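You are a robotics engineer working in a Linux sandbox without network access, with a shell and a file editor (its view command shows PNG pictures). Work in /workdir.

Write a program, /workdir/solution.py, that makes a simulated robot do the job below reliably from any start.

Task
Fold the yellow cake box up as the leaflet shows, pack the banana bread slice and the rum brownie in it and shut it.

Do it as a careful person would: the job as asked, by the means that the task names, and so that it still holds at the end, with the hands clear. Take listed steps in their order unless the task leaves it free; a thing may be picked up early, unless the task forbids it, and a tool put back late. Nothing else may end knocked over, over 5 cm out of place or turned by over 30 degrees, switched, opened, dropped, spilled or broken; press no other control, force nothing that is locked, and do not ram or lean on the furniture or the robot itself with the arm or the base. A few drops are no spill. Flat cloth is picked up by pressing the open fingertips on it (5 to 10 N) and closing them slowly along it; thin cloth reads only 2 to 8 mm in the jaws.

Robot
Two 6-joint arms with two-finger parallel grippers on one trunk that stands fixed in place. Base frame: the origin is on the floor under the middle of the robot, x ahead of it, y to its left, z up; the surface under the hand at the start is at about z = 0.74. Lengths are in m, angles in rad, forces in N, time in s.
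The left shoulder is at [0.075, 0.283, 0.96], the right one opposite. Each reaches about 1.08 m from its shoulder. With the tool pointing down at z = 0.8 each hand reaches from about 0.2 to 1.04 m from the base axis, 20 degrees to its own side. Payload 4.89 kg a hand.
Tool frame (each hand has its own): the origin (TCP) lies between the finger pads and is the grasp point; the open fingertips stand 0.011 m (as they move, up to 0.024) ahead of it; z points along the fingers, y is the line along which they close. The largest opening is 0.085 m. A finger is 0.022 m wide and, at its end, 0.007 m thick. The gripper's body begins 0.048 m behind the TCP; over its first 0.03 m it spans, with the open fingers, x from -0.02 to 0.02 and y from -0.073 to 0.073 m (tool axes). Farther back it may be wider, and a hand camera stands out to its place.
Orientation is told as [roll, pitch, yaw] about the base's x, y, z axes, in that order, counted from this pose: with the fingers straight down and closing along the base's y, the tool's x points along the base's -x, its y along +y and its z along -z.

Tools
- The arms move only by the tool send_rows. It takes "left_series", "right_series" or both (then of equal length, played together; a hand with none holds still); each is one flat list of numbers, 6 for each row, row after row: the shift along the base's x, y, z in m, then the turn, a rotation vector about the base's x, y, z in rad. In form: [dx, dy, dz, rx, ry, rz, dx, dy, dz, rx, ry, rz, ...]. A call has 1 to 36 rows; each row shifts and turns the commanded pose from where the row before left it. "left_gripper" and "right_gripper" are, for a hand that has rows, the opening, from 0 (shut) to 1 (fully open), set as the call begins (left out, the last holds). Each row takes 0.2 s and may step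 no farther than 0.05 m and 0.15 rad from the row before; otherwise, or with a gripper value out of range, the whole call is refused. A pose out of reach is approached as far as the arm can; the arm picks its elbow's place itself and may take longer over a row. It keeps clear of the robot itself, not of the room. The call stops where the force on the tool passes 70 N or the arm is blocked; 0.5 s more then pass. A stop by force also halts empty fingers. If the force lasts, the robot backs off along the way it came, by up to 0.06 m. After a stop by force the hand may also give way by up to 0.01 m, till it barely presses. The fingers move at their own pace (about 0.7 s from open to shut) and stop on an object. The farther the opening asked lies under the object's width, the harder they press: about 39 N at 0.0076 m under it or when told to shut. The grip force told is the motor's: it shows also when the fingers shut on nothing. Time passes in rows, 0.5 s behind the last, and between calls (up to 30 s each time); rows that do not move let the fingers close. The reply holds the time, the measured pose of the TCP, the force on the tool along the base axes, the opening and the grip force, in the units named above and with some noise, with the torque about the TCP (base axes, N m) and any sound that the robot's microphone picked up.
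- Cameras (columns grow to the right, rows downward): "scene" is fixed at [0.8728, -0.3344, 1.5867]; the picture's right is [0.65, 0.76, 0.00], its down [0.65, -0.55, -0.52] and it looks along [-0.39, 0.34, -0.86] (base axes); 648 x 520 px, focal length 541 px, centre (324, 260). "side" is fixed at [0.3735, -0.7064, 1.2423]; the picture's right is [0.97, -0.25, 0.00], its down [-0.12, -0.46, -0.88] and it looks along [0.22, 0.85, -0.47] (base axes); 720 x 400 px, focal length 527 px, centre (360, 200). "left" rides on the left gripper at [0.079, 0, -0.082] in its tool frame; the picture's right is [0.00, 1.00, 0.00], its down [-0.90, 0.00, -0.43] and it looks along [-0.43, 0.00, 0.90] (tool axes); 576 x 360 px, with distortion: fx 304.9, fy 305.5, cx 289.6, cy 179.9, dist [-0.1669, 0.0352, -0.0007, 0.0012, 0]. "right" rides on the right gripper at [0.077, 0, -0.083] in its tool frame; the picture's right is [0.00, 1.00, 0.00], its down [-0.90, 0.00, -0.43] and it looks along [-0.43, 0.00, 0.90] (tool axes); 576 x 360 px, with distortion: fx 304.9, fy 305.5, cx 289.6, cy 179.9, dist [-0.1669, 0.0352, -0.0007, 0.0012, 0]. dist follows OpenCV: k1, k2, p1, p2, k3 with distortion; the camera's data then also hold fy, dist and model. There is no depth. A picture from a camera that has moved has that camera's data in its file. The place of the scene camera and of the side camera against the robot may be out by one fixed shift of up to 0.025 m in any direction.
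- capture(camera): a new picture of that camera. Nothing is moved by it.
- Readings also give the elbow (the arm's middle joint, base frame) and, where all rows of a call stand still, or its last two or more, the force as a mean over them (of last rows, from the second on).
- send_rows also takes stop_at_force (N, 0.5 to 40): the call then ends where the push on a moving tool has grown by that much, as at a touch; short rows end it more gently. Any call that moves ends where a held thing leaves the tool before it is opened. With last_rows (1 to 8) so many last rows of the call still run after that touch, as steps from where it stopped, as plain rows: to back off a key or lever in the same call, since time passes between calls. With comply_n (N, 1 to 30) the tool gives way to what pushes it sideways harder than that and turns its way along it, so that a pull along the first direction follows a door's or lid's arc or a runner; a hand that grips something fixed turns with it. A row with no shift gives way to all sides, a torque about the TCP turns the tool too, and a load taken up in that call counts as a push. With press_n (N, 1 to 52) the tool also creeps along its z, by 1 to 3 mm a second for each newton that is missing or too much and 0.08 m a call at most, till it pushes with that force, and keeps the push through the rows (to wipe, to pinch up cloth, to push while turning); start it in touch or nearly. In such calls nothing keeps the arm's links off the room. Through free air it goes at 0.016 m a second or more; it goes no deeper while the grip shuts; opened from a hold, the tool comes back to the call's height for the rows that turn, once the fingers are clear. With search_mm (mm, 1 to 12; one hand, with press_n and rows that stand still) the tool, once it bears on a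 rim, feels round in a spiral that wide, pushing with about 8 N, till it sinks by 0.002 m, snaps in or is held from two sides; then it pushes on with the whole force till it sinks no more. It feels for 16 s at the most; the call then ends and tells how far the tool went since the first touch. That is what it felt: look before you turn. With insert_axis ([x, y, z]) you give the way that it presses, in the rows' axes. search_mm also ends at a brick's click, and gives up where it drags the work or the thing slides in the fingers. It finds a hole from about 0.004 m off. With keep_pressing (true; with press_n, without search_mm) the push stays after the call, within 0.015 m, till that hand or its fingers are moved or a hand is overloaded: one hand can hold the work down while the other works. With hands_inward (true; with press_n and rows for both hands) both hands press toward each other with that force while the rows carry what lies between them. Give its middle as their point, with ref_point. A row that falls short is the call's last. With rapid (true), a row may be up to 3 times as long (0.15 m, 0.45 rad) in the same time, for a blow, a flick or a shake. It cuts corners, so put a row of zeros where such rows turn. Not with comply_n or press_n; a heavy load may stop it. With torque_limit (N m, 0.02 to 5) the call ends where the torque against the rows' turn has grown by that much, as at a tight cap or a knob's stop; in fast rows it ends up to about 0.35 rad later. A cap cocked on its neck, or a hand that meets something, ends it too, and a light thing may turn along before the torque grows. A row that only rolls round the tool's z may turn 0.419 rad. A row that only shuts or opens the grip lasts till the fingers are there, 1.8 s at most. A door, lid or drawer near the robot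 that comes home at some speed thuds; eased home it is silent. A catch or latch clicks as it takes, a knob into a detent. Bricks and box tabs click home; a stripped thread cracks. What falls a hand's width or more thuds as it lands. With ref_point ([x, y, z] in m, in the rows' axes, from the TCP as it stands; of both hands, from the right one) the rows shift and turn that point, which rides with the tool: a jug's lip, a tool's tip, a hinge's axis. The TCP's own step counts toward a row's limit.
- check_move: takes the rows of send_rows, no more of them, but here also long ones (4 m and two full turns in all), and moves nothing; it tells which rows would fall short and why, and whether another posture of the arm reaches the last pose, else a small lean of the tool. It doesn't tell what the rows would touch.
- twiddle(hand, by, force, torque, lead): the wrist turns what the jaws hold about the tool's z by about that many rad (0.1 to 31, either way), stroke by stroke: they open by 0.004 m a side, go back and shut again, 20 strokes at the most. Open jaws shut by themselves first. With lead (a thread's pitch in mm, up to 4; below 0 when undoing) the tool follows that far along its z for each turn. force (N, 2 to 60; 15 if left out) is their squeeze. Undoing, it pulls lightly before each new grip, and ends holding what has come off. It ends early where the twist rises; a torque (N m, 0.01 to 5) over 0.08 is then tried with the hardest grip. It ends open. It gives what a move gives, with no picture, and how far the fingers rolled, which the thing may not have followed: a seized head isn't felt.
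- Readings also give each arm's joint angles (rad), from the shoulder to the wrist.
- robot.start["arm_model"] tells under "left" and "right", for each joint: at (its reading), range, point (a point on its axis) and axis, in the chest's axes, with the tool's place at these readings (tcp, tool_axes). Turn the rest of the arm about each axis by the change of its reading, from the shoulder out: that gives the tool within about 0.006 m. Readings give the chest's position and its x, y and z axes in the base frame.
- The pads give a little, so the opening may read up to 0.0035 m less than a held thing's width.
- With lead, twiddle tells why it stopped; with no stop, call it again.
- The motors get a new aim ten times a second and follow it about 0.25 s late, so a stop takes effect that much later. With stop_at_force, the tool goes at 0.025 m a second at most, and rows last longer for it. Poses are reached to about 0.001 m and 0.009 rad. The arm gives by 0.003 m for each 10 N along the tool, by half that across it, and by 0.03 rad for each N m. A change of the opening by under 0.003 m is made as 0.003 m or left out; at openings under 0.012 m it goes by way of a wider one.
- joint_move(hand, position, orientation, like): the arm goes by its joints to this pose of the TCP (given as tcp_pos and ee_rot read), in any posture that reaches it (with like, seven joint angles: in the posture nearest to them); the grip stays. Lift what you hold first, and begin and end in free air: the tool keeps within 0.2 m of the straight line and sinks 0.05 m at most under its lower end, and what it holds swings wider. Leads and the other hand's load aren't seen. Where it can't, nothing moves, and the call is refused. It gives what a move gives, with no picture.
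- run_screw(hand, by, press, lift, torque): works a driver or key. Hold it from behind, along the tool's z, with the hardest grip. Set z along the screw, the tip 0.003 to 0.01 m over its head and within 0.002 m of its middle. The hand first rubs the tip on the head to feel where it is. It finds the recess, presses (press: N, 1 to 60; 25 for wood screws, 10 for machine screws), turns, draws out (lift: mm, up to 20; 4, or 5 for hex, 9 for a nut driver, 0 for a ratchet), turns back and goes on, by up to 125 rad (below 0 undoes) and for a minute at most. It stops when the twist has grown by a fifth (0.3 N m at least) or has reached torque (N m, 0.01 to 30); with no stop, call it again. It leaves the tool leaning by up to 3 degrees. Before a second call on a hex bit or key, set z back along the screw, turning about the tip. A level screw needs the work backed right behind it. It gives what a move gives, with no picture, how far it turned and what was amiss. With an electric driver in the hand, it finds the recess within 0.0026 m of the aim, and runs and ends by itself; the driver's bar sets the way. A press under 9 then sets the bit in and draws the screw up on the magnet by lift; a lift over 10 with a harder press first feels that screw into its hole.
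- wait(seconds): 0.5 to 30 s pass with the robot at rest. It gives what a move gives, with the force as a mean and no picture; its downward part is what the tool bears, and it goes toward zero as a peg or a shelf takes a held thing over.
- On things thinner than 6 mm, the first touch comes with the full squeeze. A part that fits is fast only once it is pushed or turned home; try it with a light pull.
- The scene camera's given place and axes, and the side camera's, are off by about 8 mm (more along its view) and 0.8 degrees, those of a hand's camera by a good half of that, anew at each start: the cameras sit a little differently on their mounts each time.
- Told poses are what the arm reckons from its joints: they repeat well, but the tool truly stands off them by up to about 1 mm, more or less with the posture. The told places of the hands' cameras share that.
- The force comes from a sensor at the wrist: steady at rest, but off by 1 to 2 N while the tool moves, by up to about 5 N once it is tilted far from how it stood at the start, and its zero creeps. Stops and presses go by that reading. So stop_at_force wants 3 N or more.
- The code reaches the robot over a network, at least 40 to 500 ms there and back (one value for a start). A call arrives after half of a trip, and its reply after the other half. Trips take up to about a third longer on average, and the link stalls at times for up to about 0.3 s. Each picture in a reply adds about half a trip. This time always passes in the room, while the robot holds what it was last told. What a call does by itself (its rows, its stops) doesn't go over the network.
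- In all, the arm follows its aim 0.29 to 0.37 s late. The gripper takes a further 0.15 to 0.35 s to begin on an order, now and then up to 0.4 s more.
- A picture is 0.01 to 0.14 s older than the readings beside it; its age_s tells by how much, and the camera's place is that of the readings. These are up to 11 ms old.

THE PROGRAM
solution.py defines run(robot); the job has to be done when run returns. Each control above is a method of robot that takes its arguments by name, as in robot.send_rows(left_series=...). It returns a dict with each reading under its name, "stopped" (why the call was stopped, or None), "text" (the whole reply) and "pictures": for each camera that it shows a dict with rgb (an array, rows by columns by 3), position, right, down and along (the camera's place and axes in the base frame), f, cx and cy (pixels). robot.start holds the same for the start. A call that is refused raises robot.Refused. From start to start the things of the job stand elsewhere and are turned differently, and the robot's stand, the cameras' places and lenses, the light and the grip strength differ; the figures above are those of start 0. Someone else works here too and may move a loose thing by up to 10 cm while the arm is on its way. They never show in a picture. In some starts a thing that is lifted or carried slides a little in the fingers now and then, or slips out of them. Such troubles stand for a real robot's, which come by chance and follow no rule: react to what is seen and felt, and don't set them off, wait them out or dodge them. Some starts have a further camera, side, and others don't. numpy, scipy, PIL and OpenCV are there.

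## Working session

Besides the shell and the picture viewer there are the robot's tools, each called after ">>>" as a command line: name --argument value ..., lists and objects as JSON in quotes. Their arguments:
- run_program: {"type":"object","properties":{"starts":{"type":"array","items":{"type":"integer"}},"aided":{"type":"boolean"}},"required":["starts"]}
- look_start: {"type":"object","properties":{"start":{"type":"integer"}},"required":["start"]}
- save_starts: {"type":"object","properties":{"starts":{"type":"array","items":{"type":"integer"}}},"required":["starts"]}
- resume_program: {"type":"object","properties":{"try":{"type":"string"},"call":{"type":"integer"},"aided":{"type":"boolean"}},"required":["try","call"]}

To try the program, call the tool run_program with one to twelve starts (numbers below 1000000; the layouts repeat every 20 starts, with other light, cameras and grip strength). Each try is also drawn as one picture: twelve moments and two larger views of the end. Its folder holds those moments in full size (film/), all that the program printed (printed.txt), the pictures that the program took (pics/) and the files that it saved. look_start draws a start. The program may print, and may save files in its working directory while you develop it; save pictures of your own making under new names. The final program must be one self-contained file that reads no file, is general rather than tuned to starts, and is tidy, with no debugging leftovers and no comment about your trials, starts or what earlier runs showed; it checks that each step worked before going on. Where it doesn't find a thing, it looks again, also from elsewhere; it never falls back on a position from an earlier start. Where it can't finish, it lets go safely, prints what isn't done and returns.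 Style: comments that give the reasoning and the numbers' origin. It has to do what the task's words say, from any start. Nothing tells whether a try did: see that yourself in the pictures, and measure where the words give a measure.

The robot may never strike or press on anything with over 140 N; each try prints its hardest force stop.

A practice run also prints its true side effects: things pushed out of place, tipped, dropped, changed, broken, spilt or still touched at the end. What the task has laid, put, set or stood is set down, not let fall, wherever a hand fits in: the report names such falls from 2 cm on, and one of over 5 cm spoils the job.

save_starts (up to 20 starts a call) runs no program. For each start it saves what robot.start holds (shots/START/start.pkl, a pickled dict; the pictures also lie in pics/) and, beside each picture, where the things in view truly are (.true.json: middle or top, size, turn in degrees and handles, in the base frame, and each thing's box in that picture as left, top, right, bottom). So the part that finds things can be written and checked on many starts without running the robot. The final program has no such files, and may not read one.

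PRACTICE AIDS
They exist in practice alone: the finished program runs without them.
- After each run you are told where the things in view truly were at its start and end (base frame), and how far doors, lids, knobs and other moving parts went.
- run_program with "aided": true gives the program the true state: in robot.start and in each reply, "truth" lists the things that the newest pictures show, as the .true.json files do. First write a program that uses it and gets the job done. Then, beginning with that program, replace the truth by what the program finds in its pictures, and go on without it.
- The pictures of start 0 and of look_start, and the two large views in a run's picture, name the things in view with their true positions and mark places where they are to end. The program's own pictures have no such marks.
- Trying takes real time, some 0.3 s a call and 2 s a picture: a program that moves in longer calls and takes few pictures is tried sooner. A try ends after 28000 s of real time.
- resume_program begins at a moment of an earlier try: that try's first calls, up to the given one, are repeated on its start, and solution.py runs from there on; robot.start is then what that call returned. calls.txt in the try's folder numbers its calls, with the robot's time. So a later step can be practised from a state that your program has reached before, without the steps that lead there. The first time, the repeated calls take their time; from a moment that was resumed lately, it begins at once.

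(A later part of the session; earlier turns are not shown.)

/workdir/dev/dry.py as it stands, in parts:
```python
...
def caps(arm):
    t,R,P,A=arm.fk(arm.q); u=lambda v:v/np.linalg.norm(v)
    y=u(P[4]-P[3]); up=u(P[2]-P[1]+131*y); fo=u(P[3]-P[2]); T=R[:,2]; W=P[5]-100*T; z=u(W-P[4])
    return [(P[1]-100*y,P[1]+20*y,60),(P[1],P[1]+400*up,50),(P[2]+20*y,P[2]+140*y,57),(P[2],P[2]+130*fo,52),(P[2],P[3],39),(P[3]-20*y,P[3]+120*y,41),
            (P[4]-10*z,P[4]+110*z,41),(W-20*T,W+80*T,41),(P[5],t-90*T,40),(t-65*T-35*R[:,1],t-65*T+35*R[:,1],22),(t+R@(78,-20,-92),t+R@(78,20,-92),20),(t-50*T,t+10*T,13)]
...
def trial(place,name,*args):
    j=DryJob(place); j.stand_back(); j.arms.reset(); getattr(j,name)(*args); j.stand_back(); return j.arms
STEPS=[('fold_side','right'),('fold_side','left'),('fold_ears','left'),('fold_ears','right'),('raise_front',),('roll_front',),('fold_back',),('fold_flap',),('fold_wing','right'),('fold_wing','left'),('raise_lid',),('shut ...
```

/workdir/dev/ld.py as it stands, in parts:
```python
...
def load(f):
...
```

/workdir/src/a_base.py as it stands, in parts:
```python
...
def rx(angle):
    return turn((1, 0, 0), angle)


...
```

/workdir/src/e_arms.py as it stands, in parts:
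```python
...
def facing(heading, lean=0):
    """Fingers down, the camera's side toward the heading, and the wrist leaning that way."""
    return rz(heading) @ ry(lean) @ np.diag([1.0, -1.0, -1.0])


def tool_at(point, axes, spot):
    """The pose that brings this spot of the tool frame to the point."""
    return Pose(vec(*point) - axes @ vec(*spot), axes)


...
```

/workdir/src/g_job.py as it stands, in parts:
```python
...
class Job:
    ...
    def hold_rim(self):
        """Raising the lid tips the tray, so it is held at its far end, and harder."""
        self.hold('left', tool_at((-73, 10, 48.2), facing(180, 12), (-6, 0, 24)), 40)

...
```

```bash
cd /workdir; python3 - <<'E'
s=open('dev/dry.py').read()
s=s.replace("(P[2]+20*y,P[2]+140*y,57)","(P[2]+20*y,P[2]+160*y,80)")
open('dev/dry.py','w').write(s)
s=open('src/g_job.py').read()
s=s.replace("""tool_at((-73, 10, 48.2), facing(180, 12), (-6, 0, 24)), 40)""","""tool_at((-73, 20, 48.2), rx(-18) @ facing(180, 16), (-6, 4, 24)), 40)""")
open('src/g_job.py','w').write(s)
E
cat > dev/t_dry.py <<'E'
exec(open('/workdir/dev/dry.py').read())
sel=sys.argv[1].split(',') if len(sys.argv)>1 else None
for st in STEPS:
    if sel and st[0] not in sel: continue
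    xs=(415,500,600) if 'front' in st[0] else (375,450,520) if st[0] in('fold_back','fold_flap') else (375,460,560)
    R=[]
    for p in [(x,y,a) for x in xs for y in (-130,-10,100) for a in (-16,3,22)]:
        t=trial(p,*st); R.append((t.worst,t.miss,t.lim,p))
    nom=[r for r in R if r[3][1:]==(-10,3)][1]
    print(st,'nominal',nom[0])
    print('    ',*[f"{r[3]} {r[0][0]} {r[0][1].split()[0]};" for r in sorted(R) if r[0][0]<min(nom[0][0]-6,30)][:7])
    print('     miss',*[f"{r[3]} {r[1]};" for r in R if r[1][0]>1][:4])
E
time python3 dev/t_dry.py | grep -vE "^ +(miss)? *$"
```

```text
('fold_side', 'right') nominal (52, 'Lgrip-Rgrip fold_side')
('fold_side', 'left') nominal (52, 'Lgrip-Rgrip fold_side')
     miss (375, 100, 22) (6, 'lfold_side');
('fold_ears', 'left') nominal (45, 'Lgrip-Rgrip fold_ears')
('fold_ears', 'right') nominal (45, 'Lgrip-Rgrip fold_ears')
('raise_front',) nominal (50, 'Lknuckle-Rfinger raise_front')
     (415, 100, -16) 7 Lupper-Rw3; (600, 100, -16) 9 Lw2-Rw2; (500, 100, -16) 12 Lw2-Rw2; (600, -10, -16) 22 Lw2-Rw2; (500, -10, -16) 27 Lw2-Rw2;
     miss (415, -130, 22) (52, 'rraise_front');
('roll_front',) nominal (8, 'Lfinger-Rknuckle roll_front')
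     (415, -130, 22) -55 Lknuckle-Relbow; (415, 100, -16) -14 Lupper-Rw2; (500, 100, -16) -4 Lupper-Rw3;
     miss (415, -130, 22) (338, 'rroll_front'); (500, -130, 22) (52, 'rroll_front');
('fold_back',) nominal (58, 'Lknuckle-Rcam fold_back')
     (520, -10, 22) -3 Lw2-Relbow; (520, -130, 22) 8 Lw3-Relbow;
     miss (450, 100, 22) (183, 'rfold_back'); (520, -10, 22) (145, 'rfold_back'); (520, 100, 3) (760, 'rfold_back'); (520, 100, 22) (760, 'rfold_back');
('fold_flap',) nominal (24, 'Lgrip-Rcam stand_back/lift')
     (520, 100, 22) 16 Lfinger-Rknuckle;
     miss (450, 100, 22) (87, 'rstand_back/lift'); (520, 100, 3) (131, 'rstand_back/lift'); (520, 100, 22) (687, 'rstand_back/lift');
('fold_wing', 'right') nominal (56, 'Lgrip-Rgrip fold_wing')
('fold_wing', 'left') nominal (56, 'Lgrip-Rgrip fold_wing')
('raise_lid',) nominal (42, 'Lgrip-Rcam raise_lid')
     (560, -130, 22) -38 Lw3-Relbow; (560, -10, 22) -3 Lcam-Relbow; (560, 100, 22) 21 Lfinger-Rknuckle; (460, 100, 22) 26 Lcam-Relbow;
     miss (460, 100, 22) (196, 'rraise_lid'); (560, -10, 3) (12, 'rraise_lid'); (560, -10, 22) (674, 'rraise_lid'); (560, 100, 3) (719, 'rstand_back');
('shut_lid',) nominal (55, 'Lgrip-Rcam stand_back/lift')
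     miss (375, 100, -16) (56, 'lshut_lid/hold'); (375, 100, 3) (61, 'lshut_lid/hold'); (560, 100, 22) (48, 'rshut_lid');
real	0m39.505s
user	0m39.559s
sys	0m0.096s
```

```bash
cd /workdir; cat > dev/t_dry2.py <<'E'
exec(open('/workdir/dev/dry.py').read())
G={'front':([('raise_front',),('roll_front',)],(415,450,500,560,620)),'lid':([('fold_back',),('fold_flap',),('raise_lid',),('shut_lid',)],(375,420,460,490,520))}[sys.argv[1]]
nom={st:trial((460,-10,3),*st).worst[0] for st in G[0]}
print(sys.argv[1],'yaws -16 -10 -4 2 8 14 20 ; y=',(-120,-80,-40,0,40,80))
for x in G[1]:
    o=f'{x} '
    for y in (-120,-80,-40,0,40,80):
        for a in range(-16,21,6):
            c='.'
            for st in G[0]:
                t=trial((x,y,a),*st)
                if t.miss[0]>1 or t.lim[0]<.03: c='R'; break
                if t.worst[0]<min(nom[st]-6,25): c='c'; break
            o+=c
        o+=' '
    print(o)
E
python3 dev/t_dry2.py front > a.txt & python3 dev/t_dry2.py lid > b.txt; wait; cat a.txt b.txt; python3 - <<'E'
import pickle,numpy as np
L=pickle.load(open('dev/layouts.pkl','rb'))
print([(k,*(np.array(L[k]['yellow cake box']['centre'][:2])*1000).round().astype(int).tolist(),round(L[k]['yellow cake box']['yaw']+90)) for k in range(20)])
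E
```

```text
front yaws -16 -10 -4 2 8 14 20 ; y= (-120, -80, -40, 0, 40, 80)
415 ....RRR ......R ....... ....... c...... c...... 
450 .....RR ......R ....... ....... c...... cc..... 
500 ......R ....... ....... ....... c...... cc..... 
560 ....... ....... ....... c...... c...... cc..... 
620 ....... ....... ....... c...... cc..... cc..... 
lid yaws -16 -10 -4 2 8 14 20 ; y= (-120, -80, -40, 0, 40, 80)
375 ....... ....... ....... ....... .R..... RRRRRR. 
420 ....... ....... ....... ....... ....... ....... 
460 ....... ....... ....... ....... ....... ......R 
490 ....... ....... ....... ....... ......R ....RRR 
520 ......c ......c ......c ......R ....RRR ...RRRR 
[(0, 490, 1, -1), (1, 363, -58, 11), (2, 420, -32, 17), (3, 436, -39, 4), (4, 399, -69, 26), (5, 410, 37, -9), (6, 455, -12, 30), (7, 560, -7, 3), (8, 412, 11, -6), (9, 436, -30, 18), (10, 425, -71, -22), (11, 448, -8, 18), (12, 463, 42, -14), (13, 496, -35, 32), (14, 466, 15, 3), (15, 468, -77, 5), (16, 430, 12, 5), (17, 566, -9, 35), (18, 624, -26, 32), (19, 413, -134, -17)]
```

```bash
cd /workdir && wc -l src/*.py && cat src/a_base.py src/b_model.py src/c_view.py
```

```text
   59 src/a_base.py
   73 src/b_model.py
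  153 src/c_view.py
   97 src/d_table.py
   72 src/d_u_cakes.py
  128 src/e_arms.py
  122 src/f_shapes.py
  422 src/g_job.py
 1126 total
"""Fold the yellow cake box, pack the two cakes and shut it.

Lengths are in mm and angles in degrees; they become m and rad only at the robot's interface.
The box frame has its origin on the table under the middle of the box's floor, x toward the
lid, y to the left and z up.
"""
import re
from functools import partial

import cv2
import numpy as np
from scipy.optimize import least_squares
from scipy.spatial.transform import Rotation

HANDS = ('left', 'right')
SIGN = {'left': 1, 'right': -1}
OTHER = {'left': 'right', 'right': 'left'}
TABLE = 740.0


class Failed(Exception):
    """A step that could not be done."""


# ---------------------------------------------------------------- geometry

def vec(*values):
    return np.array(values, float)


def cos_sin(angle):
    return np.cos(np.radians(angle)), np.sin(np.radians(angle))


def turn(axis, angle):
    return Rotation.from_rotvec(np.radians(angle) * np.asarray(axis, float)).as_matrix()


def rx(angle):
    return turn((1, 0, 0), angle)


def ry(angle):
    return turn((0, 1, 0), angle)


def rz(angle):
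    return turn((0, 0, 1), angle)


def on_table(place, points):
    """Points of a frame that lies on the table at place = (x, y, yaw), in the base frame."""
    return np.asarray(points, float) @ rz(place[2]).T + (place[0], place[1], TABLE)



def in_frame(place, points):
    """The reverse of on_table."""
    return (np.asarray(points, float) - (place[0], place[1], TABLE)) @ rz(place[2])

# ---------------------------------------------------------------- the blank

CARD = 3.0


def both_halves(left_half):
    return left_half + [(x, -y) for x, y in left_half[::-1]]


# Each panel of the flat blank: the panel it hangs on, a point of its crease, the direction
# (degrees) in which it leads away from the crease, and its outline. Measured on the blank.
PANELS = {
    'floor': (None, (0, 0), 0, both_halves([(-71.5, 86.5), (71.7, 86.5)])),
    'front': ('floor', (-71.5, 0), 180, both_halves([(-116.7, 88), (-71.5, 88)])),
    'rim': ('front', (-116.7, 0), 180, both_halves([(-123.3, 83.7), (-115.2, 83.7)])),  # with the fold's outer corner
    'inner': ('rim', (-123.3, 0), 180, both_halves(
        [(-166.8, 30), (-169.6, 32), (-169.6, 65), (-166.8, 67), (-166.8, 81.4), (-123.3, 83.7)])),
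    'back': ('floor', (71.7, 0), 0, both_halves([(71.7, 88), (116.6, 88)])),
    'lid': ('back', (116.6, 0), 0, both_halves([(116.6, 82), (249.6, 82)])),
    'flap': ('lid', (249.6, 0), 0, both_halves([(249.6, 77.5), (286.5, 65.5)])),
}
for _side, _s in SIGN.items():
    for _name, _parent, (_x, _y), _heading, _outline in (
            ('side', 'floor', (0, 86.5), 90, [(-68.2, 86.5), (-68.2, 131.8), (68.2, 131.8), (68.2, 86.5)]),
            ('front ear', _side + ' side', (-68.2, 110), 180,
             [(-68.2, 89), (-127.4, 89), (-127.4, 120.5), (-105, 130.1), (-68.2, 130.1)]),
            ('back ear', _side + ' side', (68.2, 110), 0,
             [(68.2, 130.1), (99, 130.1), (119.7, 120.2), (119.7, 89), (68.2, 89)]),
            ('wing', 'lid', (186, 82), 90,
             [(121, 82), (130, 98.5), (144, 109.5), (164, 119.3), (228.5, 119.3), (243.5, 82)])):
        PANELS[f'{_side} {_name}'] = (_parent, (_x, _s * _y), _s * _heading,
                                      [(x, _s * y) for x, y in _outline][::_s])


def folded(name, points, angles):
    """Where points of a panel (x, y on the flat blank, z from its underside) are in the box frame."""
    points = np.asarray(points, float)
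    while name != 'floor':
        parent, (x, y), heading, _ = PANELS[name]
        if angles.get(name):
            c, s = cos_sin(heading)
            crease = vec(x, y, CARD / 2)
            points = (points - crease) @ turn((s, -c, 0), angles[name]).T + crease
        name = parent
    return points


def outline(name, z=CARD):
    return np.array([(x, y, z) for x, y in PANELS[name][3]])


def faces(place, angles):
    """Both faces of every panel in the base frame, with points enough to follow a lens's distortion."""
    for name in PANELS:
        for z in (0, CARD):
            corners = outline(name, z)
            ring = np.linspace(corners, np.roll(corners, -1, 0), 5, axis=1).reshape(-1, 3)
            yield on_table(place, folded(name, ring, angles))


def rim_samples(name, spacing=5.0):
    """Points along a panel's outline, clear of its corners, and the outward normals there."""
    corners = outline(name)
    points, normals = [], []
    for a, b in zip(corners, np.roll(corners, -1, 0)):
        length = np.linalg.norm(b - a)
        along = (b - a) / length
        for s in np.arange(3.0, length - 2.9, spacing):
            points.append(a + s * along)
            normals.append((-along[1], along[0], 0))
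    return np.array(points), np.array(normals)


# ---------------------------------------------------------------- pictures

class View:
    """A picture with its camera. mount = the camera's true shift (mm) and turn (degrees) from
    its told place, in its own axes."""

    def __init__(self, picture, mount):
        self.picture = picture
        self.mount = mount
        self.rgb = picture['rgb'].astype(np.float32)
        self.axes = np.array([picture[k] for k in ('right', 'down', 'along')], float)
        self.told = np.asarray(picture['position'], float) * 1000
        r, g, b = cv2.split(cv2.GaussianBlur(self.rgb, (0, 0), 0.7))
        # Shading cancels in this ratio: the card reads 0.75 to 1.1, the wood 0.25 to 0.55.
        self.yellow = 3 * (g - b) / (r + g + b + 20)
        self.usable = self.inside(np.indices(g.shape[::-1]).T)
        card = np.clip((self.yellow - 0.58) * 7, 0, 1)
        self.shade = card * (0.4 + g / np.percentile(g[card >= card.max()], 80))  # 0 off the card, 1.4 at its lightest

    def eye(self):
        return self.told + self.mount[:3] @ self.axes

    def project(self, points, mount=None):
        mount = self.mount if mount is None else mount
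        p = self.picture
        d = ((points - self.told) @ self.axes.T - mount[:3]) @ turn(mount[3:], 1)
        depth = np.maximum(d[..., 2], 1.0)
        x, y = d[..., 0] / depth, d[..., 1] / depth
        k1, k2, p1, p2, k3 = p.get('dist', (0, 0, 0, 0, 0))
        r2 = x * x + y * y
        k = 1 + r2 * (k1 + r2 * (k2 + r2 * k3))
        x, y = x * k + 2 * p1 * x * y + p2 * (r2 + 2 * x * x), y * k + p1 * (r2 + 2 * y * y) + 2 * p2 * x * y
        return np.clip(np.stack([p['f'] * x + p['cx'], p.get('fy', p['f']) * y + p['cy']], -1) - 0.5, -3000, 3000)

    def inside(self, pixels, margin=2):
        """Which pixels are in the picture and clear of the corners where the hand's own open fingers show."""
        size = vec(*self.rgb.shape[1::-1])
        slopes = (pixels - (self.picture['cx'], self.picture['cy'])) / self.picture['f']
        fingers = (np.abs(slopes[..., 0]) > 0.3) & (slopes[..., 1] > 0.13)
        return np.all((pixels >= margin) & (pixels <= size - 1 - margin), -1) & ~fingers

    def cover(self, place, angles):
        """The mask of the pixels that the box covers."""
        return paint(self.rgb.shape[:2], map(self.project, faces(place, angles)))

    def flatten(self, image, points):
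        """The image's values at these points of the room, and which of them the picture shows."""
        pixels = self.project(points)
        return sample(image, pixels), self.inside(pixels)


def paint(shape, polygons):
    mask = np.zeros(shape, np.uint8)
    for polygon in polygons:
        cv2.fillPoly(mask, [np.round(polygon * 16).astype(np.int32)], 1, shift=4)
    return mask


def sample(image, pixels):
    pixels = pixels.astype(np.float32)
    return cv2.remap(image, pixels[..., 0], pixels[..., 1], cv2.INTER_LINEAR)


def card_edges(view, place, angles, names, reach):
    """Find the named panels' edges where they stand against something that isn't card.

    Returns, for each point that was found within reach pixels: the point in the box frame, the
    pixel of the edge and the edge's normal in the picture; and how many were looked for.
    """
    points, beside, along = [], [], []
    for name in names:
        p, n = rim_samples(name)
        lower, upper = folded(name, p - (0, 0, CARD), angles), folded(name, p, angles)
        facing = np.sum((view.eye() - on_table(place, upper)) * ((upper - lower) @ rz(place[2]).T), 1) > 0
        p[~facing, 2] = 0
        points.append(folded(name, p, angles))
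        beside.append(folded(name, p + n, angles))
        along.append(folded(name, p + np.cross(n, (0, 0, 1)), angles))
    points = np.concatenate(points)
    pixels, beside, along = (view.project(on_table(place, q))
                             for q in (points, np.concatenate(beside), np.concatenate(along)))
    normals = (along - pixels)[:, ::-1] * (1, -1)
    normals *= np.sign(np.sum(normals * (beside - pixels), 1))[:, None]
    normals /= np.maximum(np.linalg.norm(normals, axis=1), 1e-9)[:, None]
    outward = pixels[:, None] + vec(3.5, 6, 8)[:, None] * normals[:, None]
    clear = view.inside(outward).all(1) & view.inside(pixels - 6 * normals)
    clear &= sample(view.cover(place, angles), outward).max(1) == 0
    points, pixels, normals = points[clear], pixels[clear], normals[clear]
    if not len(points):
        return points, pixels, normals, 0
    steps = np.arange(-reach - 5, reach + 5.01, 0.5)
    sideways = vec(-1.5, 0, 1.5)[:, None, None, None] * (normals[:, ::-1] * (1, -1))[:, None]
    lines = pixels[:, None] + steps[:, None] * normals[:, None] + sideways
    yellow = np.mean([sample(view.yellow, line) for line in lines], 0)
    colour = np.mean([sample(view.rgb, line) for line in lines], 0)
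    drop = yellow[:, 6:-14] - yellow[:, 14:-6]
    found, edges = [], []
    for i, k in enumerate(drop.argmax(1) + 10):
        if drop[i, k - 10] < 0.18 or yellow[i, k - 9:k - 4].mean() < 0.65:
            continue
        # Unlike the ratio, this difference is linear across a blurred edge: its half height is the edge.
        card, ground = colour[i, k - 9:k - 5].mean(0), colour[i, k + 6:k + 10].mean(0)
        ratio = min((ground[1] + 6) / (ground[2] + 4), 2.2)
        level = (colour[i, k - 6:k + 7] - ground) @ (0, 1, -ratio)
        full = (card - ground) @ (0, 1, -ratio)
        if full > 15 and view.inside(lines[1, i, k + 10]):
            found.append(i)
            edges.append(steps[k - 6] - 0.25 + 0.5 * np.clip(level / full, 0, 1).sum())
    return points[found], pixels[found] + normals[found] * vec(*edges)[:, None], normals[found], len(points)


def fit_box(views, place, angles, names, reaches=(12, 6, 3), mounts=()):
    """Refine the box's place by its edges, and with it the given camera mounts (in place).

    Returns the place and the share of the edge points that agree with it within a pixel.
    """
    spread = np.tile((5, 5, 5, 0.6, 0.6, 0.6), len(mounts))  # the told accuracy of a mount
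    share = 0.0
    for reach in reaches:
        edges = [card_edges(view, place, angles, names, reach) for view in views]
        if sum(len(e[0]) for e in edges) < 12:
            return place, 0.0

        def misfit(x):
            trial = {id(m): x[3 + 6 * i:9 + 6 * i] for i, m in enumerate(mounts)}
            errors = [np.sum((view.project(on_table(x, points), trial.get(id(view.mount))) - pixels) * normals, 1)
                      for view, (points, pixels, normals, _) in zip(views, edges)]
            return np.concatenate(errors + [0.5 * x[3:] / spread])

        result = least_squares(misfit, np.concatenate([place, *mounts]), loss='cauchy',
                               f_scale=reach / 6, x_scale='jac', max_nfev=15)
        place = result.x[:3]
        for i, mount in enumerate(mounts):
            mount[:] = result.x[3 + 6 * i:9 + 6 * i]
        share = (np.sum(np.abs(result.fun) < 1.0) - len(spread)) / sum(e[3] for e in edges)
    return place, share


def mismatch(view, place, angles):
    """How badly the picture suits a box folded by these angles: each panel should show as one even
    shade of card, and there should be no card outside them."""
    polygons = list(faces(place, angles))
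    labels = np.zeros(view.shade.shape, np.uint8)
    eye = view.eye()
    # Painted from the back: what lies flat first, then by distance.
    for i in sorted(range(len(polygons)), key=lambda i: (polygons[i][:, 2].max() > TABLE + 4,
                                                         -np.linalg.norm(polygons[i].mean(0) - eye))):
        cv2.fillPoly(labels, [np.round(view.project(polygons[i]) * 16).astype(np.int32)], 1 + i // 2, shift=4)
    labels, shade = labels[view.usable], view.shade[view.usable]
    even = np.maximum(np.bincount(labels, shade) / np.maximum(np.bincount(labels), 1), 0.7)
    even[0] = 0
    return np.sum((shade - even[labels]) ** 2)
```

```bash
cd /workdir && cat src/d_table.py src/d_u_cakes.py src/e_arms.py
```

```text
# ---------------------------------------------------------------- the table from above

CELL = 3.0
CORNER = vec(90, -540)  # the map's first cell; rows run along x, columns along y
CELLS = np.dstack([*np.mgrid[90:1050:CELL, -540:540:CELL], np.full((320, 360), TABLE)])


def disc(radius):
    size = 2 * round(radius / CELL) + 1
    return cv2.getStructuringElement(cv2.MORPH_ELLIPSE, (size, size))


def search_box(views, place, angles, yaws):
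    """The place, anywhere on the table and at one of the yaws, where the box best covers the yellow."""
    maps = []
    for view in views:
        yellow, seen = view.flatten(view.yellow, CELLS)
        maps.append(np.clip((yellow - 0.65) * 8, -1, 1) * seen)
    best, found = -np.inf, place
    for yaw in yaws:
        score = 0
        for view, yellow in zip(views, maps):
            eye = view.eye()
            cast = (eye + (face - eye) * (eye[2] - TABLE) / (eye[2] - face[:, 2:])
                    for face in faces((*place[:2], yaw), angles))
            shape = paint((241, 241), ((face[:, 1::-1] - place[1::-1]) / CELL + 120 for face in cast))
            pattern = 2.0 * shape - cv2.dilate(shape, disc(24))
            score = score + cv2.filter2D(yellow, -1, pattern, borderType=cv2.BORDER_CONSTANT)
        if score.max() > best:
            best, found = score.max(), vec(*CELLS.reshape(-1, 3)[score.argmax(), :2], yaw)
    return found


def clearance_map(views, place, angles):
    """For each cell, its distance from the nearest thing or from the table's edge (below 0 inside them)."""
    under = paint(CELLS.shape[:2], ((face[:, 1::-1] - CORNER[::-1]) / CELL for face in faces(place, angles)))
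    around = cv2.dilate(under, disc(45)) > cv2.dilate(under, disc(9))
    looks = []
    for view in views:
        colour, seen = view.flatten(cv2.GaussianBlur(view.rgb, (0, 0), 0.8), CELLS)
        seen &= view.flatten(view.cover(place, angles), CELLS)[0] == 0
        if np.sum(seen & around) > 200:
            light = colour.sum(2) + 20
            look = np.dstack([light, (colour[..., 0] - colour[..., 2]) / light])
            looks.append(np.where(seen[..., None], look / np.median(look[seen & around], 0), np.inf))
    looks = np.sort(looks, 0)
    count = np.isfinite(looks[..., 0]).sum(0)
    light = np.take_along_axis(looks[..., 0], count[None] * 6 // 10, 0)[0]
    warmth = np.take_along_axis(looks[..., 1], count[None] * 3 // 10, 0)[0]
    # Against the wood round the box, the room's floor has under 0.6 of the light, and the boards and
    # the leaflet under 0.6 of the warmth. Shadows are dark and warm, so the quantiles lean away from them.
    free = (count > 0) & (light > 0.62) & (warmth > 0.76) | (cv2.dilate(under, disc(3)) > 0)
    free = cv2.morphologyEx(free.astype(np.uint8), cv2.MORPH_CLOSE, disc(3))
    labels = cv2.connectedComponents(cv2.morphologyEx(free, cv2.MORPH_OPEN, disc(12)))[1]
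    free = (labels == labels[under > 0].max()).astype(np.uint8)
    return CELL * (cv2.distanceTransform(free, cv2.DIST_L2, 5) - cv2.distanceTransform(1 - free, cv2.DIST_L2, 5))


def crowding(clearance, places, points, margin):
    """For each place of the box, how far the worst of its points is short of the margin."""
    places = np.atleast_2d(places)
    spin = np.exp(1j * np.radians(places[:, 2:]))
    spots = (places[:, :1] + 1j * places[:, 1:2] + spin * (points[:, :2] @ (1, 1j)) - CORNER @ (1, 1j)) / CELL
    return np.maximum(margin - sample(clearance, np.stack([spots.imag, spots.real], -1)).min(1), 0)


class Need:
    """What a step needs: free table under these points of the box frame, and the box's x in a range."""

    def __init__(self, x_range, *lines):
        self.x_range = x_range
        self.points = np.concatenate([np.linspace(a, b, 7) for a, b in lines] or [np.zeros((1, 2))])

    def shortfall(self, clearance, places, footprint, margin):
        places = np.atleast_2d(places)
        x, y, yaw = places.T
        out_of_reach = sum(np.maximum(np.abs(value - (low + high) / 2) - (high - low) / 2 + margin * share, 0)
                           for value, (low, high), share in ((x, self.x_range, 1), (y, (-150, 110), 1), (yaw, (-16, 22), 0.3)))
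        return out_of_reach + crowding(clearance, places, np.concatenate([self.points, footprint]), margin)


def choose_place(clearance, place, footprint, needs):
    """The place for the box that suits the first need best, then the later ones, and is near."""
    best = []
    for yaw in {place[2], *np.arange(-12.0, 19.0, 3.0)}:
        places = vec(*place[:2], yaw) + np.mgrid[-180:181:4, -120:121:4, :1].reshape(3, -1).T
        cost = 10 * needs[0].shortfall(clearance, places, footprint, 5)
        cost += needs[0].shortfall(clearance, places, footprint, 14)
        for need in needs[1:]:
            cost += 0.3 * np.minimum(need.shortfall(clearance, places, footprint[::4], 10), 15)
        cost += 0.02 * np.linalg.norm((places - place) * (1, 1, 3), axis=1)
        best += [(cost[i], *places[i]) for i in cost.argsort()[:60]]
    cost, places = np.array(best)[:, 0], np.array(best)[:, 1:]
    now = crowding(clearance, place, footprint, 2)
    for share in np.linspace(0.15, 0.9, 6):
        cost += 5 * np.maximum(crowding(clearance, place + share * (places - place), footprint, 2) - now, 0)
    return places[cost.argmin()]
# ---------------------------------------------------------------- the cakes

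class Cake:
    """A cake, known by a step from dark to light on all four sides: the bread's crust against its
    crumb, the brownie against whatever it lies on. The bands count inward from the outline."""

    def __init__(self, name, size, dark, light, least, hand, seat):
        self.name, self.size, self.dark, self.light, self.least = name, size, dark, light, least
        self.hand, self.seat = hand, seat  # the side where it is looked for first, and its y in the box

    def patterns(self, yaw, cell):
        """For each side its light band less its dark band, and last the cake's middle."""
        half = int(np.hypot(*self.size[:2]) / 2 / cell) + int(10 / cell)
        c, s = cos_sin(yaw)
        x, y = np.mgrid[-half:half + 1, -half:half + 1] * cell
        u, v = (c * x + s * y, self.size[0] / 2), (c * y - s * x, self.size[1] / 2)
        for (out, depth), (along, width) in ((u, v), (v, u)):
            for sign in (1, -1):
                light, dark = (np.clip(np.minimum(depth - sign * out - a, b - depth + sign * out) / cell + 0.5, 0, 1)
                               * (np.abs(along) < width - 7) for a, b in (self.light, self.dark))
                yield light / light.sum() - dark / dark.sum()
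        middle = (np.abs(u[0]) < u[1] - 8) & (np.abs(v[0]) < v[1] - 8)
        yield middle / middle.sum()

    def find(self, view, near, reach, top):
        """The cake's place (x, y, yaw) within reach of near, its top at that height; None if it isn't there."""
        close = reach < 60
        cell, swing = (1.0, 2) if close else (2.0, 6)
        half = int((reach + np.hypot(*self.size[:2]) / 2 + 10) / cell) + 1
        x, y = np.mgrid[-half:half + 1, -half:half + 1] * cell
        spots = np.dstack([near[0] + x, near[1] + y, np.full(x.shape, TABLE + top)])
        colour, seen = view.flatten(cv2.GaussianBlur(view.rgb, (0, 0), 0.6), spots)
        shade = np.log(colour[..., 1] + 10)
        yellow = view.flatten(view.yellow, spots)[0]
        redness = np.where(seen & (close | (yellow < 0.75)), np.log(colour[..., 0] + 10) - shade, -0.3).astype(np.float32)
        if self.light[0] < 0:
            # A white sheen can make the brownie as light as shaded card, so blue counts against it and yellow for the card.
            shade = np.log(np.maximum(colour[..., 1] - 0.4 * colour[..., 2], 0) + 10) + np.clip(yellow - 0.6, 0, 0.3)
        best, found = self.least, None
        for yaw in range(0, 180, swing):
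            *steps, red = (cv2.matchTemplate(image, pattern.astype(np.float32), cv2.TM_CCORR)
                           for image, pattern in zip([shade] * 4 + [redness], self.patterns(yaw, cell)))
            # Both cakes are brown, unlike the card, the boards, the paper and the fingers.
            score = np.where((red > 0.12) & (np.min(steps, 0) > self.least / 2), np.mean(steps, 0), 0)
            if score.max() > best:
                offset = (np.array(np.unravel_index(score.argmax(), score.shape)) - len(score) // 2) * cell
                best, found = score.max(), vec(*(near[:2] + offset), yaw)
        return found if found is None or not close or self.speckled(view, found, top) else None

    def speckled(self, view, spot, top):
        """The box's walls can look like a cake's outline, but not like its dark seeds or light nuts.
        Those curve the shade in all directions, by 0.035 per square mm or more; card stays under 0.02."""
        x, y = np.mgrid[6 - self.size[0] / 2:self.size[0] / 2 - 5, 6 - self.size[1] / 2:self.size[1] / 2 - 5]
        colour = view.flatten(view.rgb, on_table(spot, np.dstack([x, y, np.full(x.shape, top)])))[0]
        shade = cv2.GaussianBlur(np.log(colour[..., :2].mean(2) + 25), (0, 0), 1.1)
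        xx, yy, xy = (cv2.Sobel(shade, -1, i, j)[2:-2, 2:-2] / 4 for i, j in ((2, 0), (0, 2), (1, 1)))
        return np.percentile(np.sign(self.light[0]) * (xx + yy) / 2 - np.hypot((xx - yy) / 2, xy), 99) > 0.02


BREAD = Cake('banana bread slice', (90, 50, 18), dark=(-0.5, 3.5), light=(3.5, 9), least=0.22, hand='left', seat=24)
BROWNIE = Cake('rum brownie', (52, 50, 20), dark=(0, 8), light=(-10, 0), least=0.45, hand='right', seat=-39)
BOARD = 8  # the cake boards' height


def still_held(before, now):
    """Whether the cake's speckles, between the fingers, still show as they did when it was taken.
    They match by about 0.9 then, and by under 0.2 when it is gone."""
    u, v = round(before.picture['cx']), round(before.picture['cy'] + 0.25 * before.picture['f'])
    before, now = (cv2.GaussianBlur(shade, (0, 0), 1.2) - cv2.GaussianBlur(shade, (0, 0), 6)
                   for shade in (np.log(view.rgb[..., 1] + 15) for view in (before, now)))
    return cv2.matchTemplate(now[v - 80:v + 80, u - 55:u + 55], before[v - 35:v + 35, u - 40:u + 40],
                             cv2.TM_CCOEFF_NORMED).max() > 0.4
# ---------------------------------------------------------------- the arms

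class Pose:
    """A place of the TCP and the tool's axes."""

    def __init__(self, at, axes):
        self.at, self.axes = np.asarray(at, float), axes

    def shift(self, dx, dy, dz):
        return Pose(self.at + (dx, dy, dz), self.axes)

    def up(self, dz):
        return self.shift(0, 0, dz)

    def placed(self, place):
        return Pose(on_table(place, self.at), rz(place[2]) @ self.axes)

    def turn_to(self, other):
        return np.degrees(Rotation.from_matrix(other.axes @ self.axes.T).as_rotvec())

    def toward(self, other, share):
        return Pose(self.at + share * (other.at - self.at), turn(self.turn_to(other), share) @ self.axes)


def facing(heading, lean=0):
    """Fingers down, the camera's side toward the heading, and the wrist leaning that way."""
    return rz(heading) @ ry(lean) @ np.diag([1.0, -1.0, -1.0])


def tool_at(point, axes, spot):
    """The pose that brings this spot of the tool frame to the point."""
    return Pose(vec(*point) - axes @ vec(*spot), axes)


def tip_ahead(opening):
    """How far the fingertips stand ahead of the TCP: they swing on links 57 mm long."""
    return 24 - 56.85 + np.sqrt(57.15 ** 2 - (opening / 2 - 5.9) ** 2)


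# Spots of the shut fingers, 22 mm wide, and of the camera in the tool frame.
TIP = (0, 0, 24)
CAMERA_EDGE = (11, 0, 24)
FAR_EDGE = (-11, 0, 24)
CAMERA = (78, 0, -82)
OPEN = 85


class Arms:
    """Turns paths of poses in the base frame into the robot's rows."""

    def __init__(self, robot):
        self.robot = robot
        self.reply = robot.start
        self.aim = {hand: self.pose(hand) for hand in HANDS}
        self.clicks = 0

    def pose(self, hand):
        axes = Rotation.from_euler('xyz', self.reply[hand + '_ee_rot']).as_matrix() @ facing(180)
        return Pose(vec(*self.reply[hand + '_tcp_pos']) * 1000, axes)

    def force(self, hand):
        return vec(*self.reply.get(hand + '_mean force', self.reply[hand + '_ft_force']))

    def note(self, reply):
        self.reply = reply
        self.clicks += sum(line.count('click') for line in reply['text'].splitlines() if 'heard' in line)

    def wait(self, seconds):
        self.note(self.robot.wait(seconds=seconds))

    def move(self, paths, grips=None, step=40, swing=8, rest=0):
        """Take each hand through its poses, by at most step mm and swing degrees a row, then stand
        for rest rows. grips are openings, set as the move begins."""
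        rows = {}
        for hand in paths:
            # Presses and stops shift the robot's aim; an unloaded hand stands where it is aimed.
            if np.linalg.norm(self.force(hand)) < 3.2:
                self.aim[hand] = self.pose(hand)
            rows[hand] = [self.aim[hand]]
        for leg in range(max(map(len, paths.values()))):
            ends = {hand: (rows[hand][-1], path[min(leg, len(path) - 1)]) for hand, path in paths.items()}
            count = int(np.ceil(max(max(np.linalg.norm(b.at - a.at) / step, np.linalg.norm(a.turn_to(b)) / swing, 1)
                                    for a, b in ends.values())))
            for hand, (a, b) in ends.items():
                rows[hand] += [a.toward(b, (k + 1) / count) for k in range(count)]
        rows = {hand: poses[1:] + poses[-1:] * rest for hand, poses in rows.items()}
        orders = {hand + '_gripper': float(np.clip(opening / OPEN, 0, 1)) for hand, opening in (grips or {}).items()}
        while any(rows.values()):
            done = self.send({hand: poses[:36] for hand, poses in rows.items()}, orders)
            rows, orders = {hand: poses[done:] for hand, poses in rows.items()}, {}

    def send(self, rows, orders):
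        """One call; returns how many of its rows were done."""
        for hand, poses in rows.items():
            steps = [(*(b.at - a.at) / 1000, *np.radians(a.turn_to(b))) for a, b in zip([self.aim[hand]] + poses, poses)]
            orders = {**orders, hand + '_series': np.ravel(steps).tolist()}
        self.note(self.robot.send_rows(**orders))
        stopped = self.reply['stopped']
        for hand, poses in rows.items():
            # The arm gives 1 mm for 3 N, so under load it may rightly stand short of its aim.
            short = np.linalg.norm(self.pose(hand).at - poses[-1].at) > 8 + np.linalg.norm(self.force(hand)) / 2
            self.aim[hand] = self.pose(hand) if stopped or short else poses[-1]
            if short and not stopped:
                raise Failed(f'the {hand} hand could not reach its place')
        if not stopped:
            return 36
        if 'held thing' not in stopped:
            raise Failed(stopped)
        # That stop also comes when fingers merely slide off the card. Cakes are watched by the camera.
        return max(1, int(re.search(r'row (\d+)', stopped).group(1)) - 1)

    def press(self, hand, force):
        """Press down with this force, and keep it up until the hand is moved again."""
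        for _ in range(4):
            self.note(self.robot.send_rows(**{hand + '_series': [0.0] * 42}, press_n=force, keep_pressing=True,
                                           insert_axis=[0, 0, -1]))
            if not self.reply['stopped'] and self.force(hand)[2] > 0.6 * force:
                return
        raise Failed(f'the {hand} hand found nothing firm to press on')

    def lift(self, hands, height):
        """Straight up from wherever the hands stand, to at least this height over the table."""
        for hand in hands:
            self.aim[hand] = self.pose(hand).up(-self.force(hand)[2] / 3)
        self.move({hand: [self.pose(hand).up(max(TABLE + height - self.pose(hand).at[2], 15))] for hand in hands},
                  step=30, rest=1)
        for hand in hands:
            self.aim[hand] = self.pose(hand)
```

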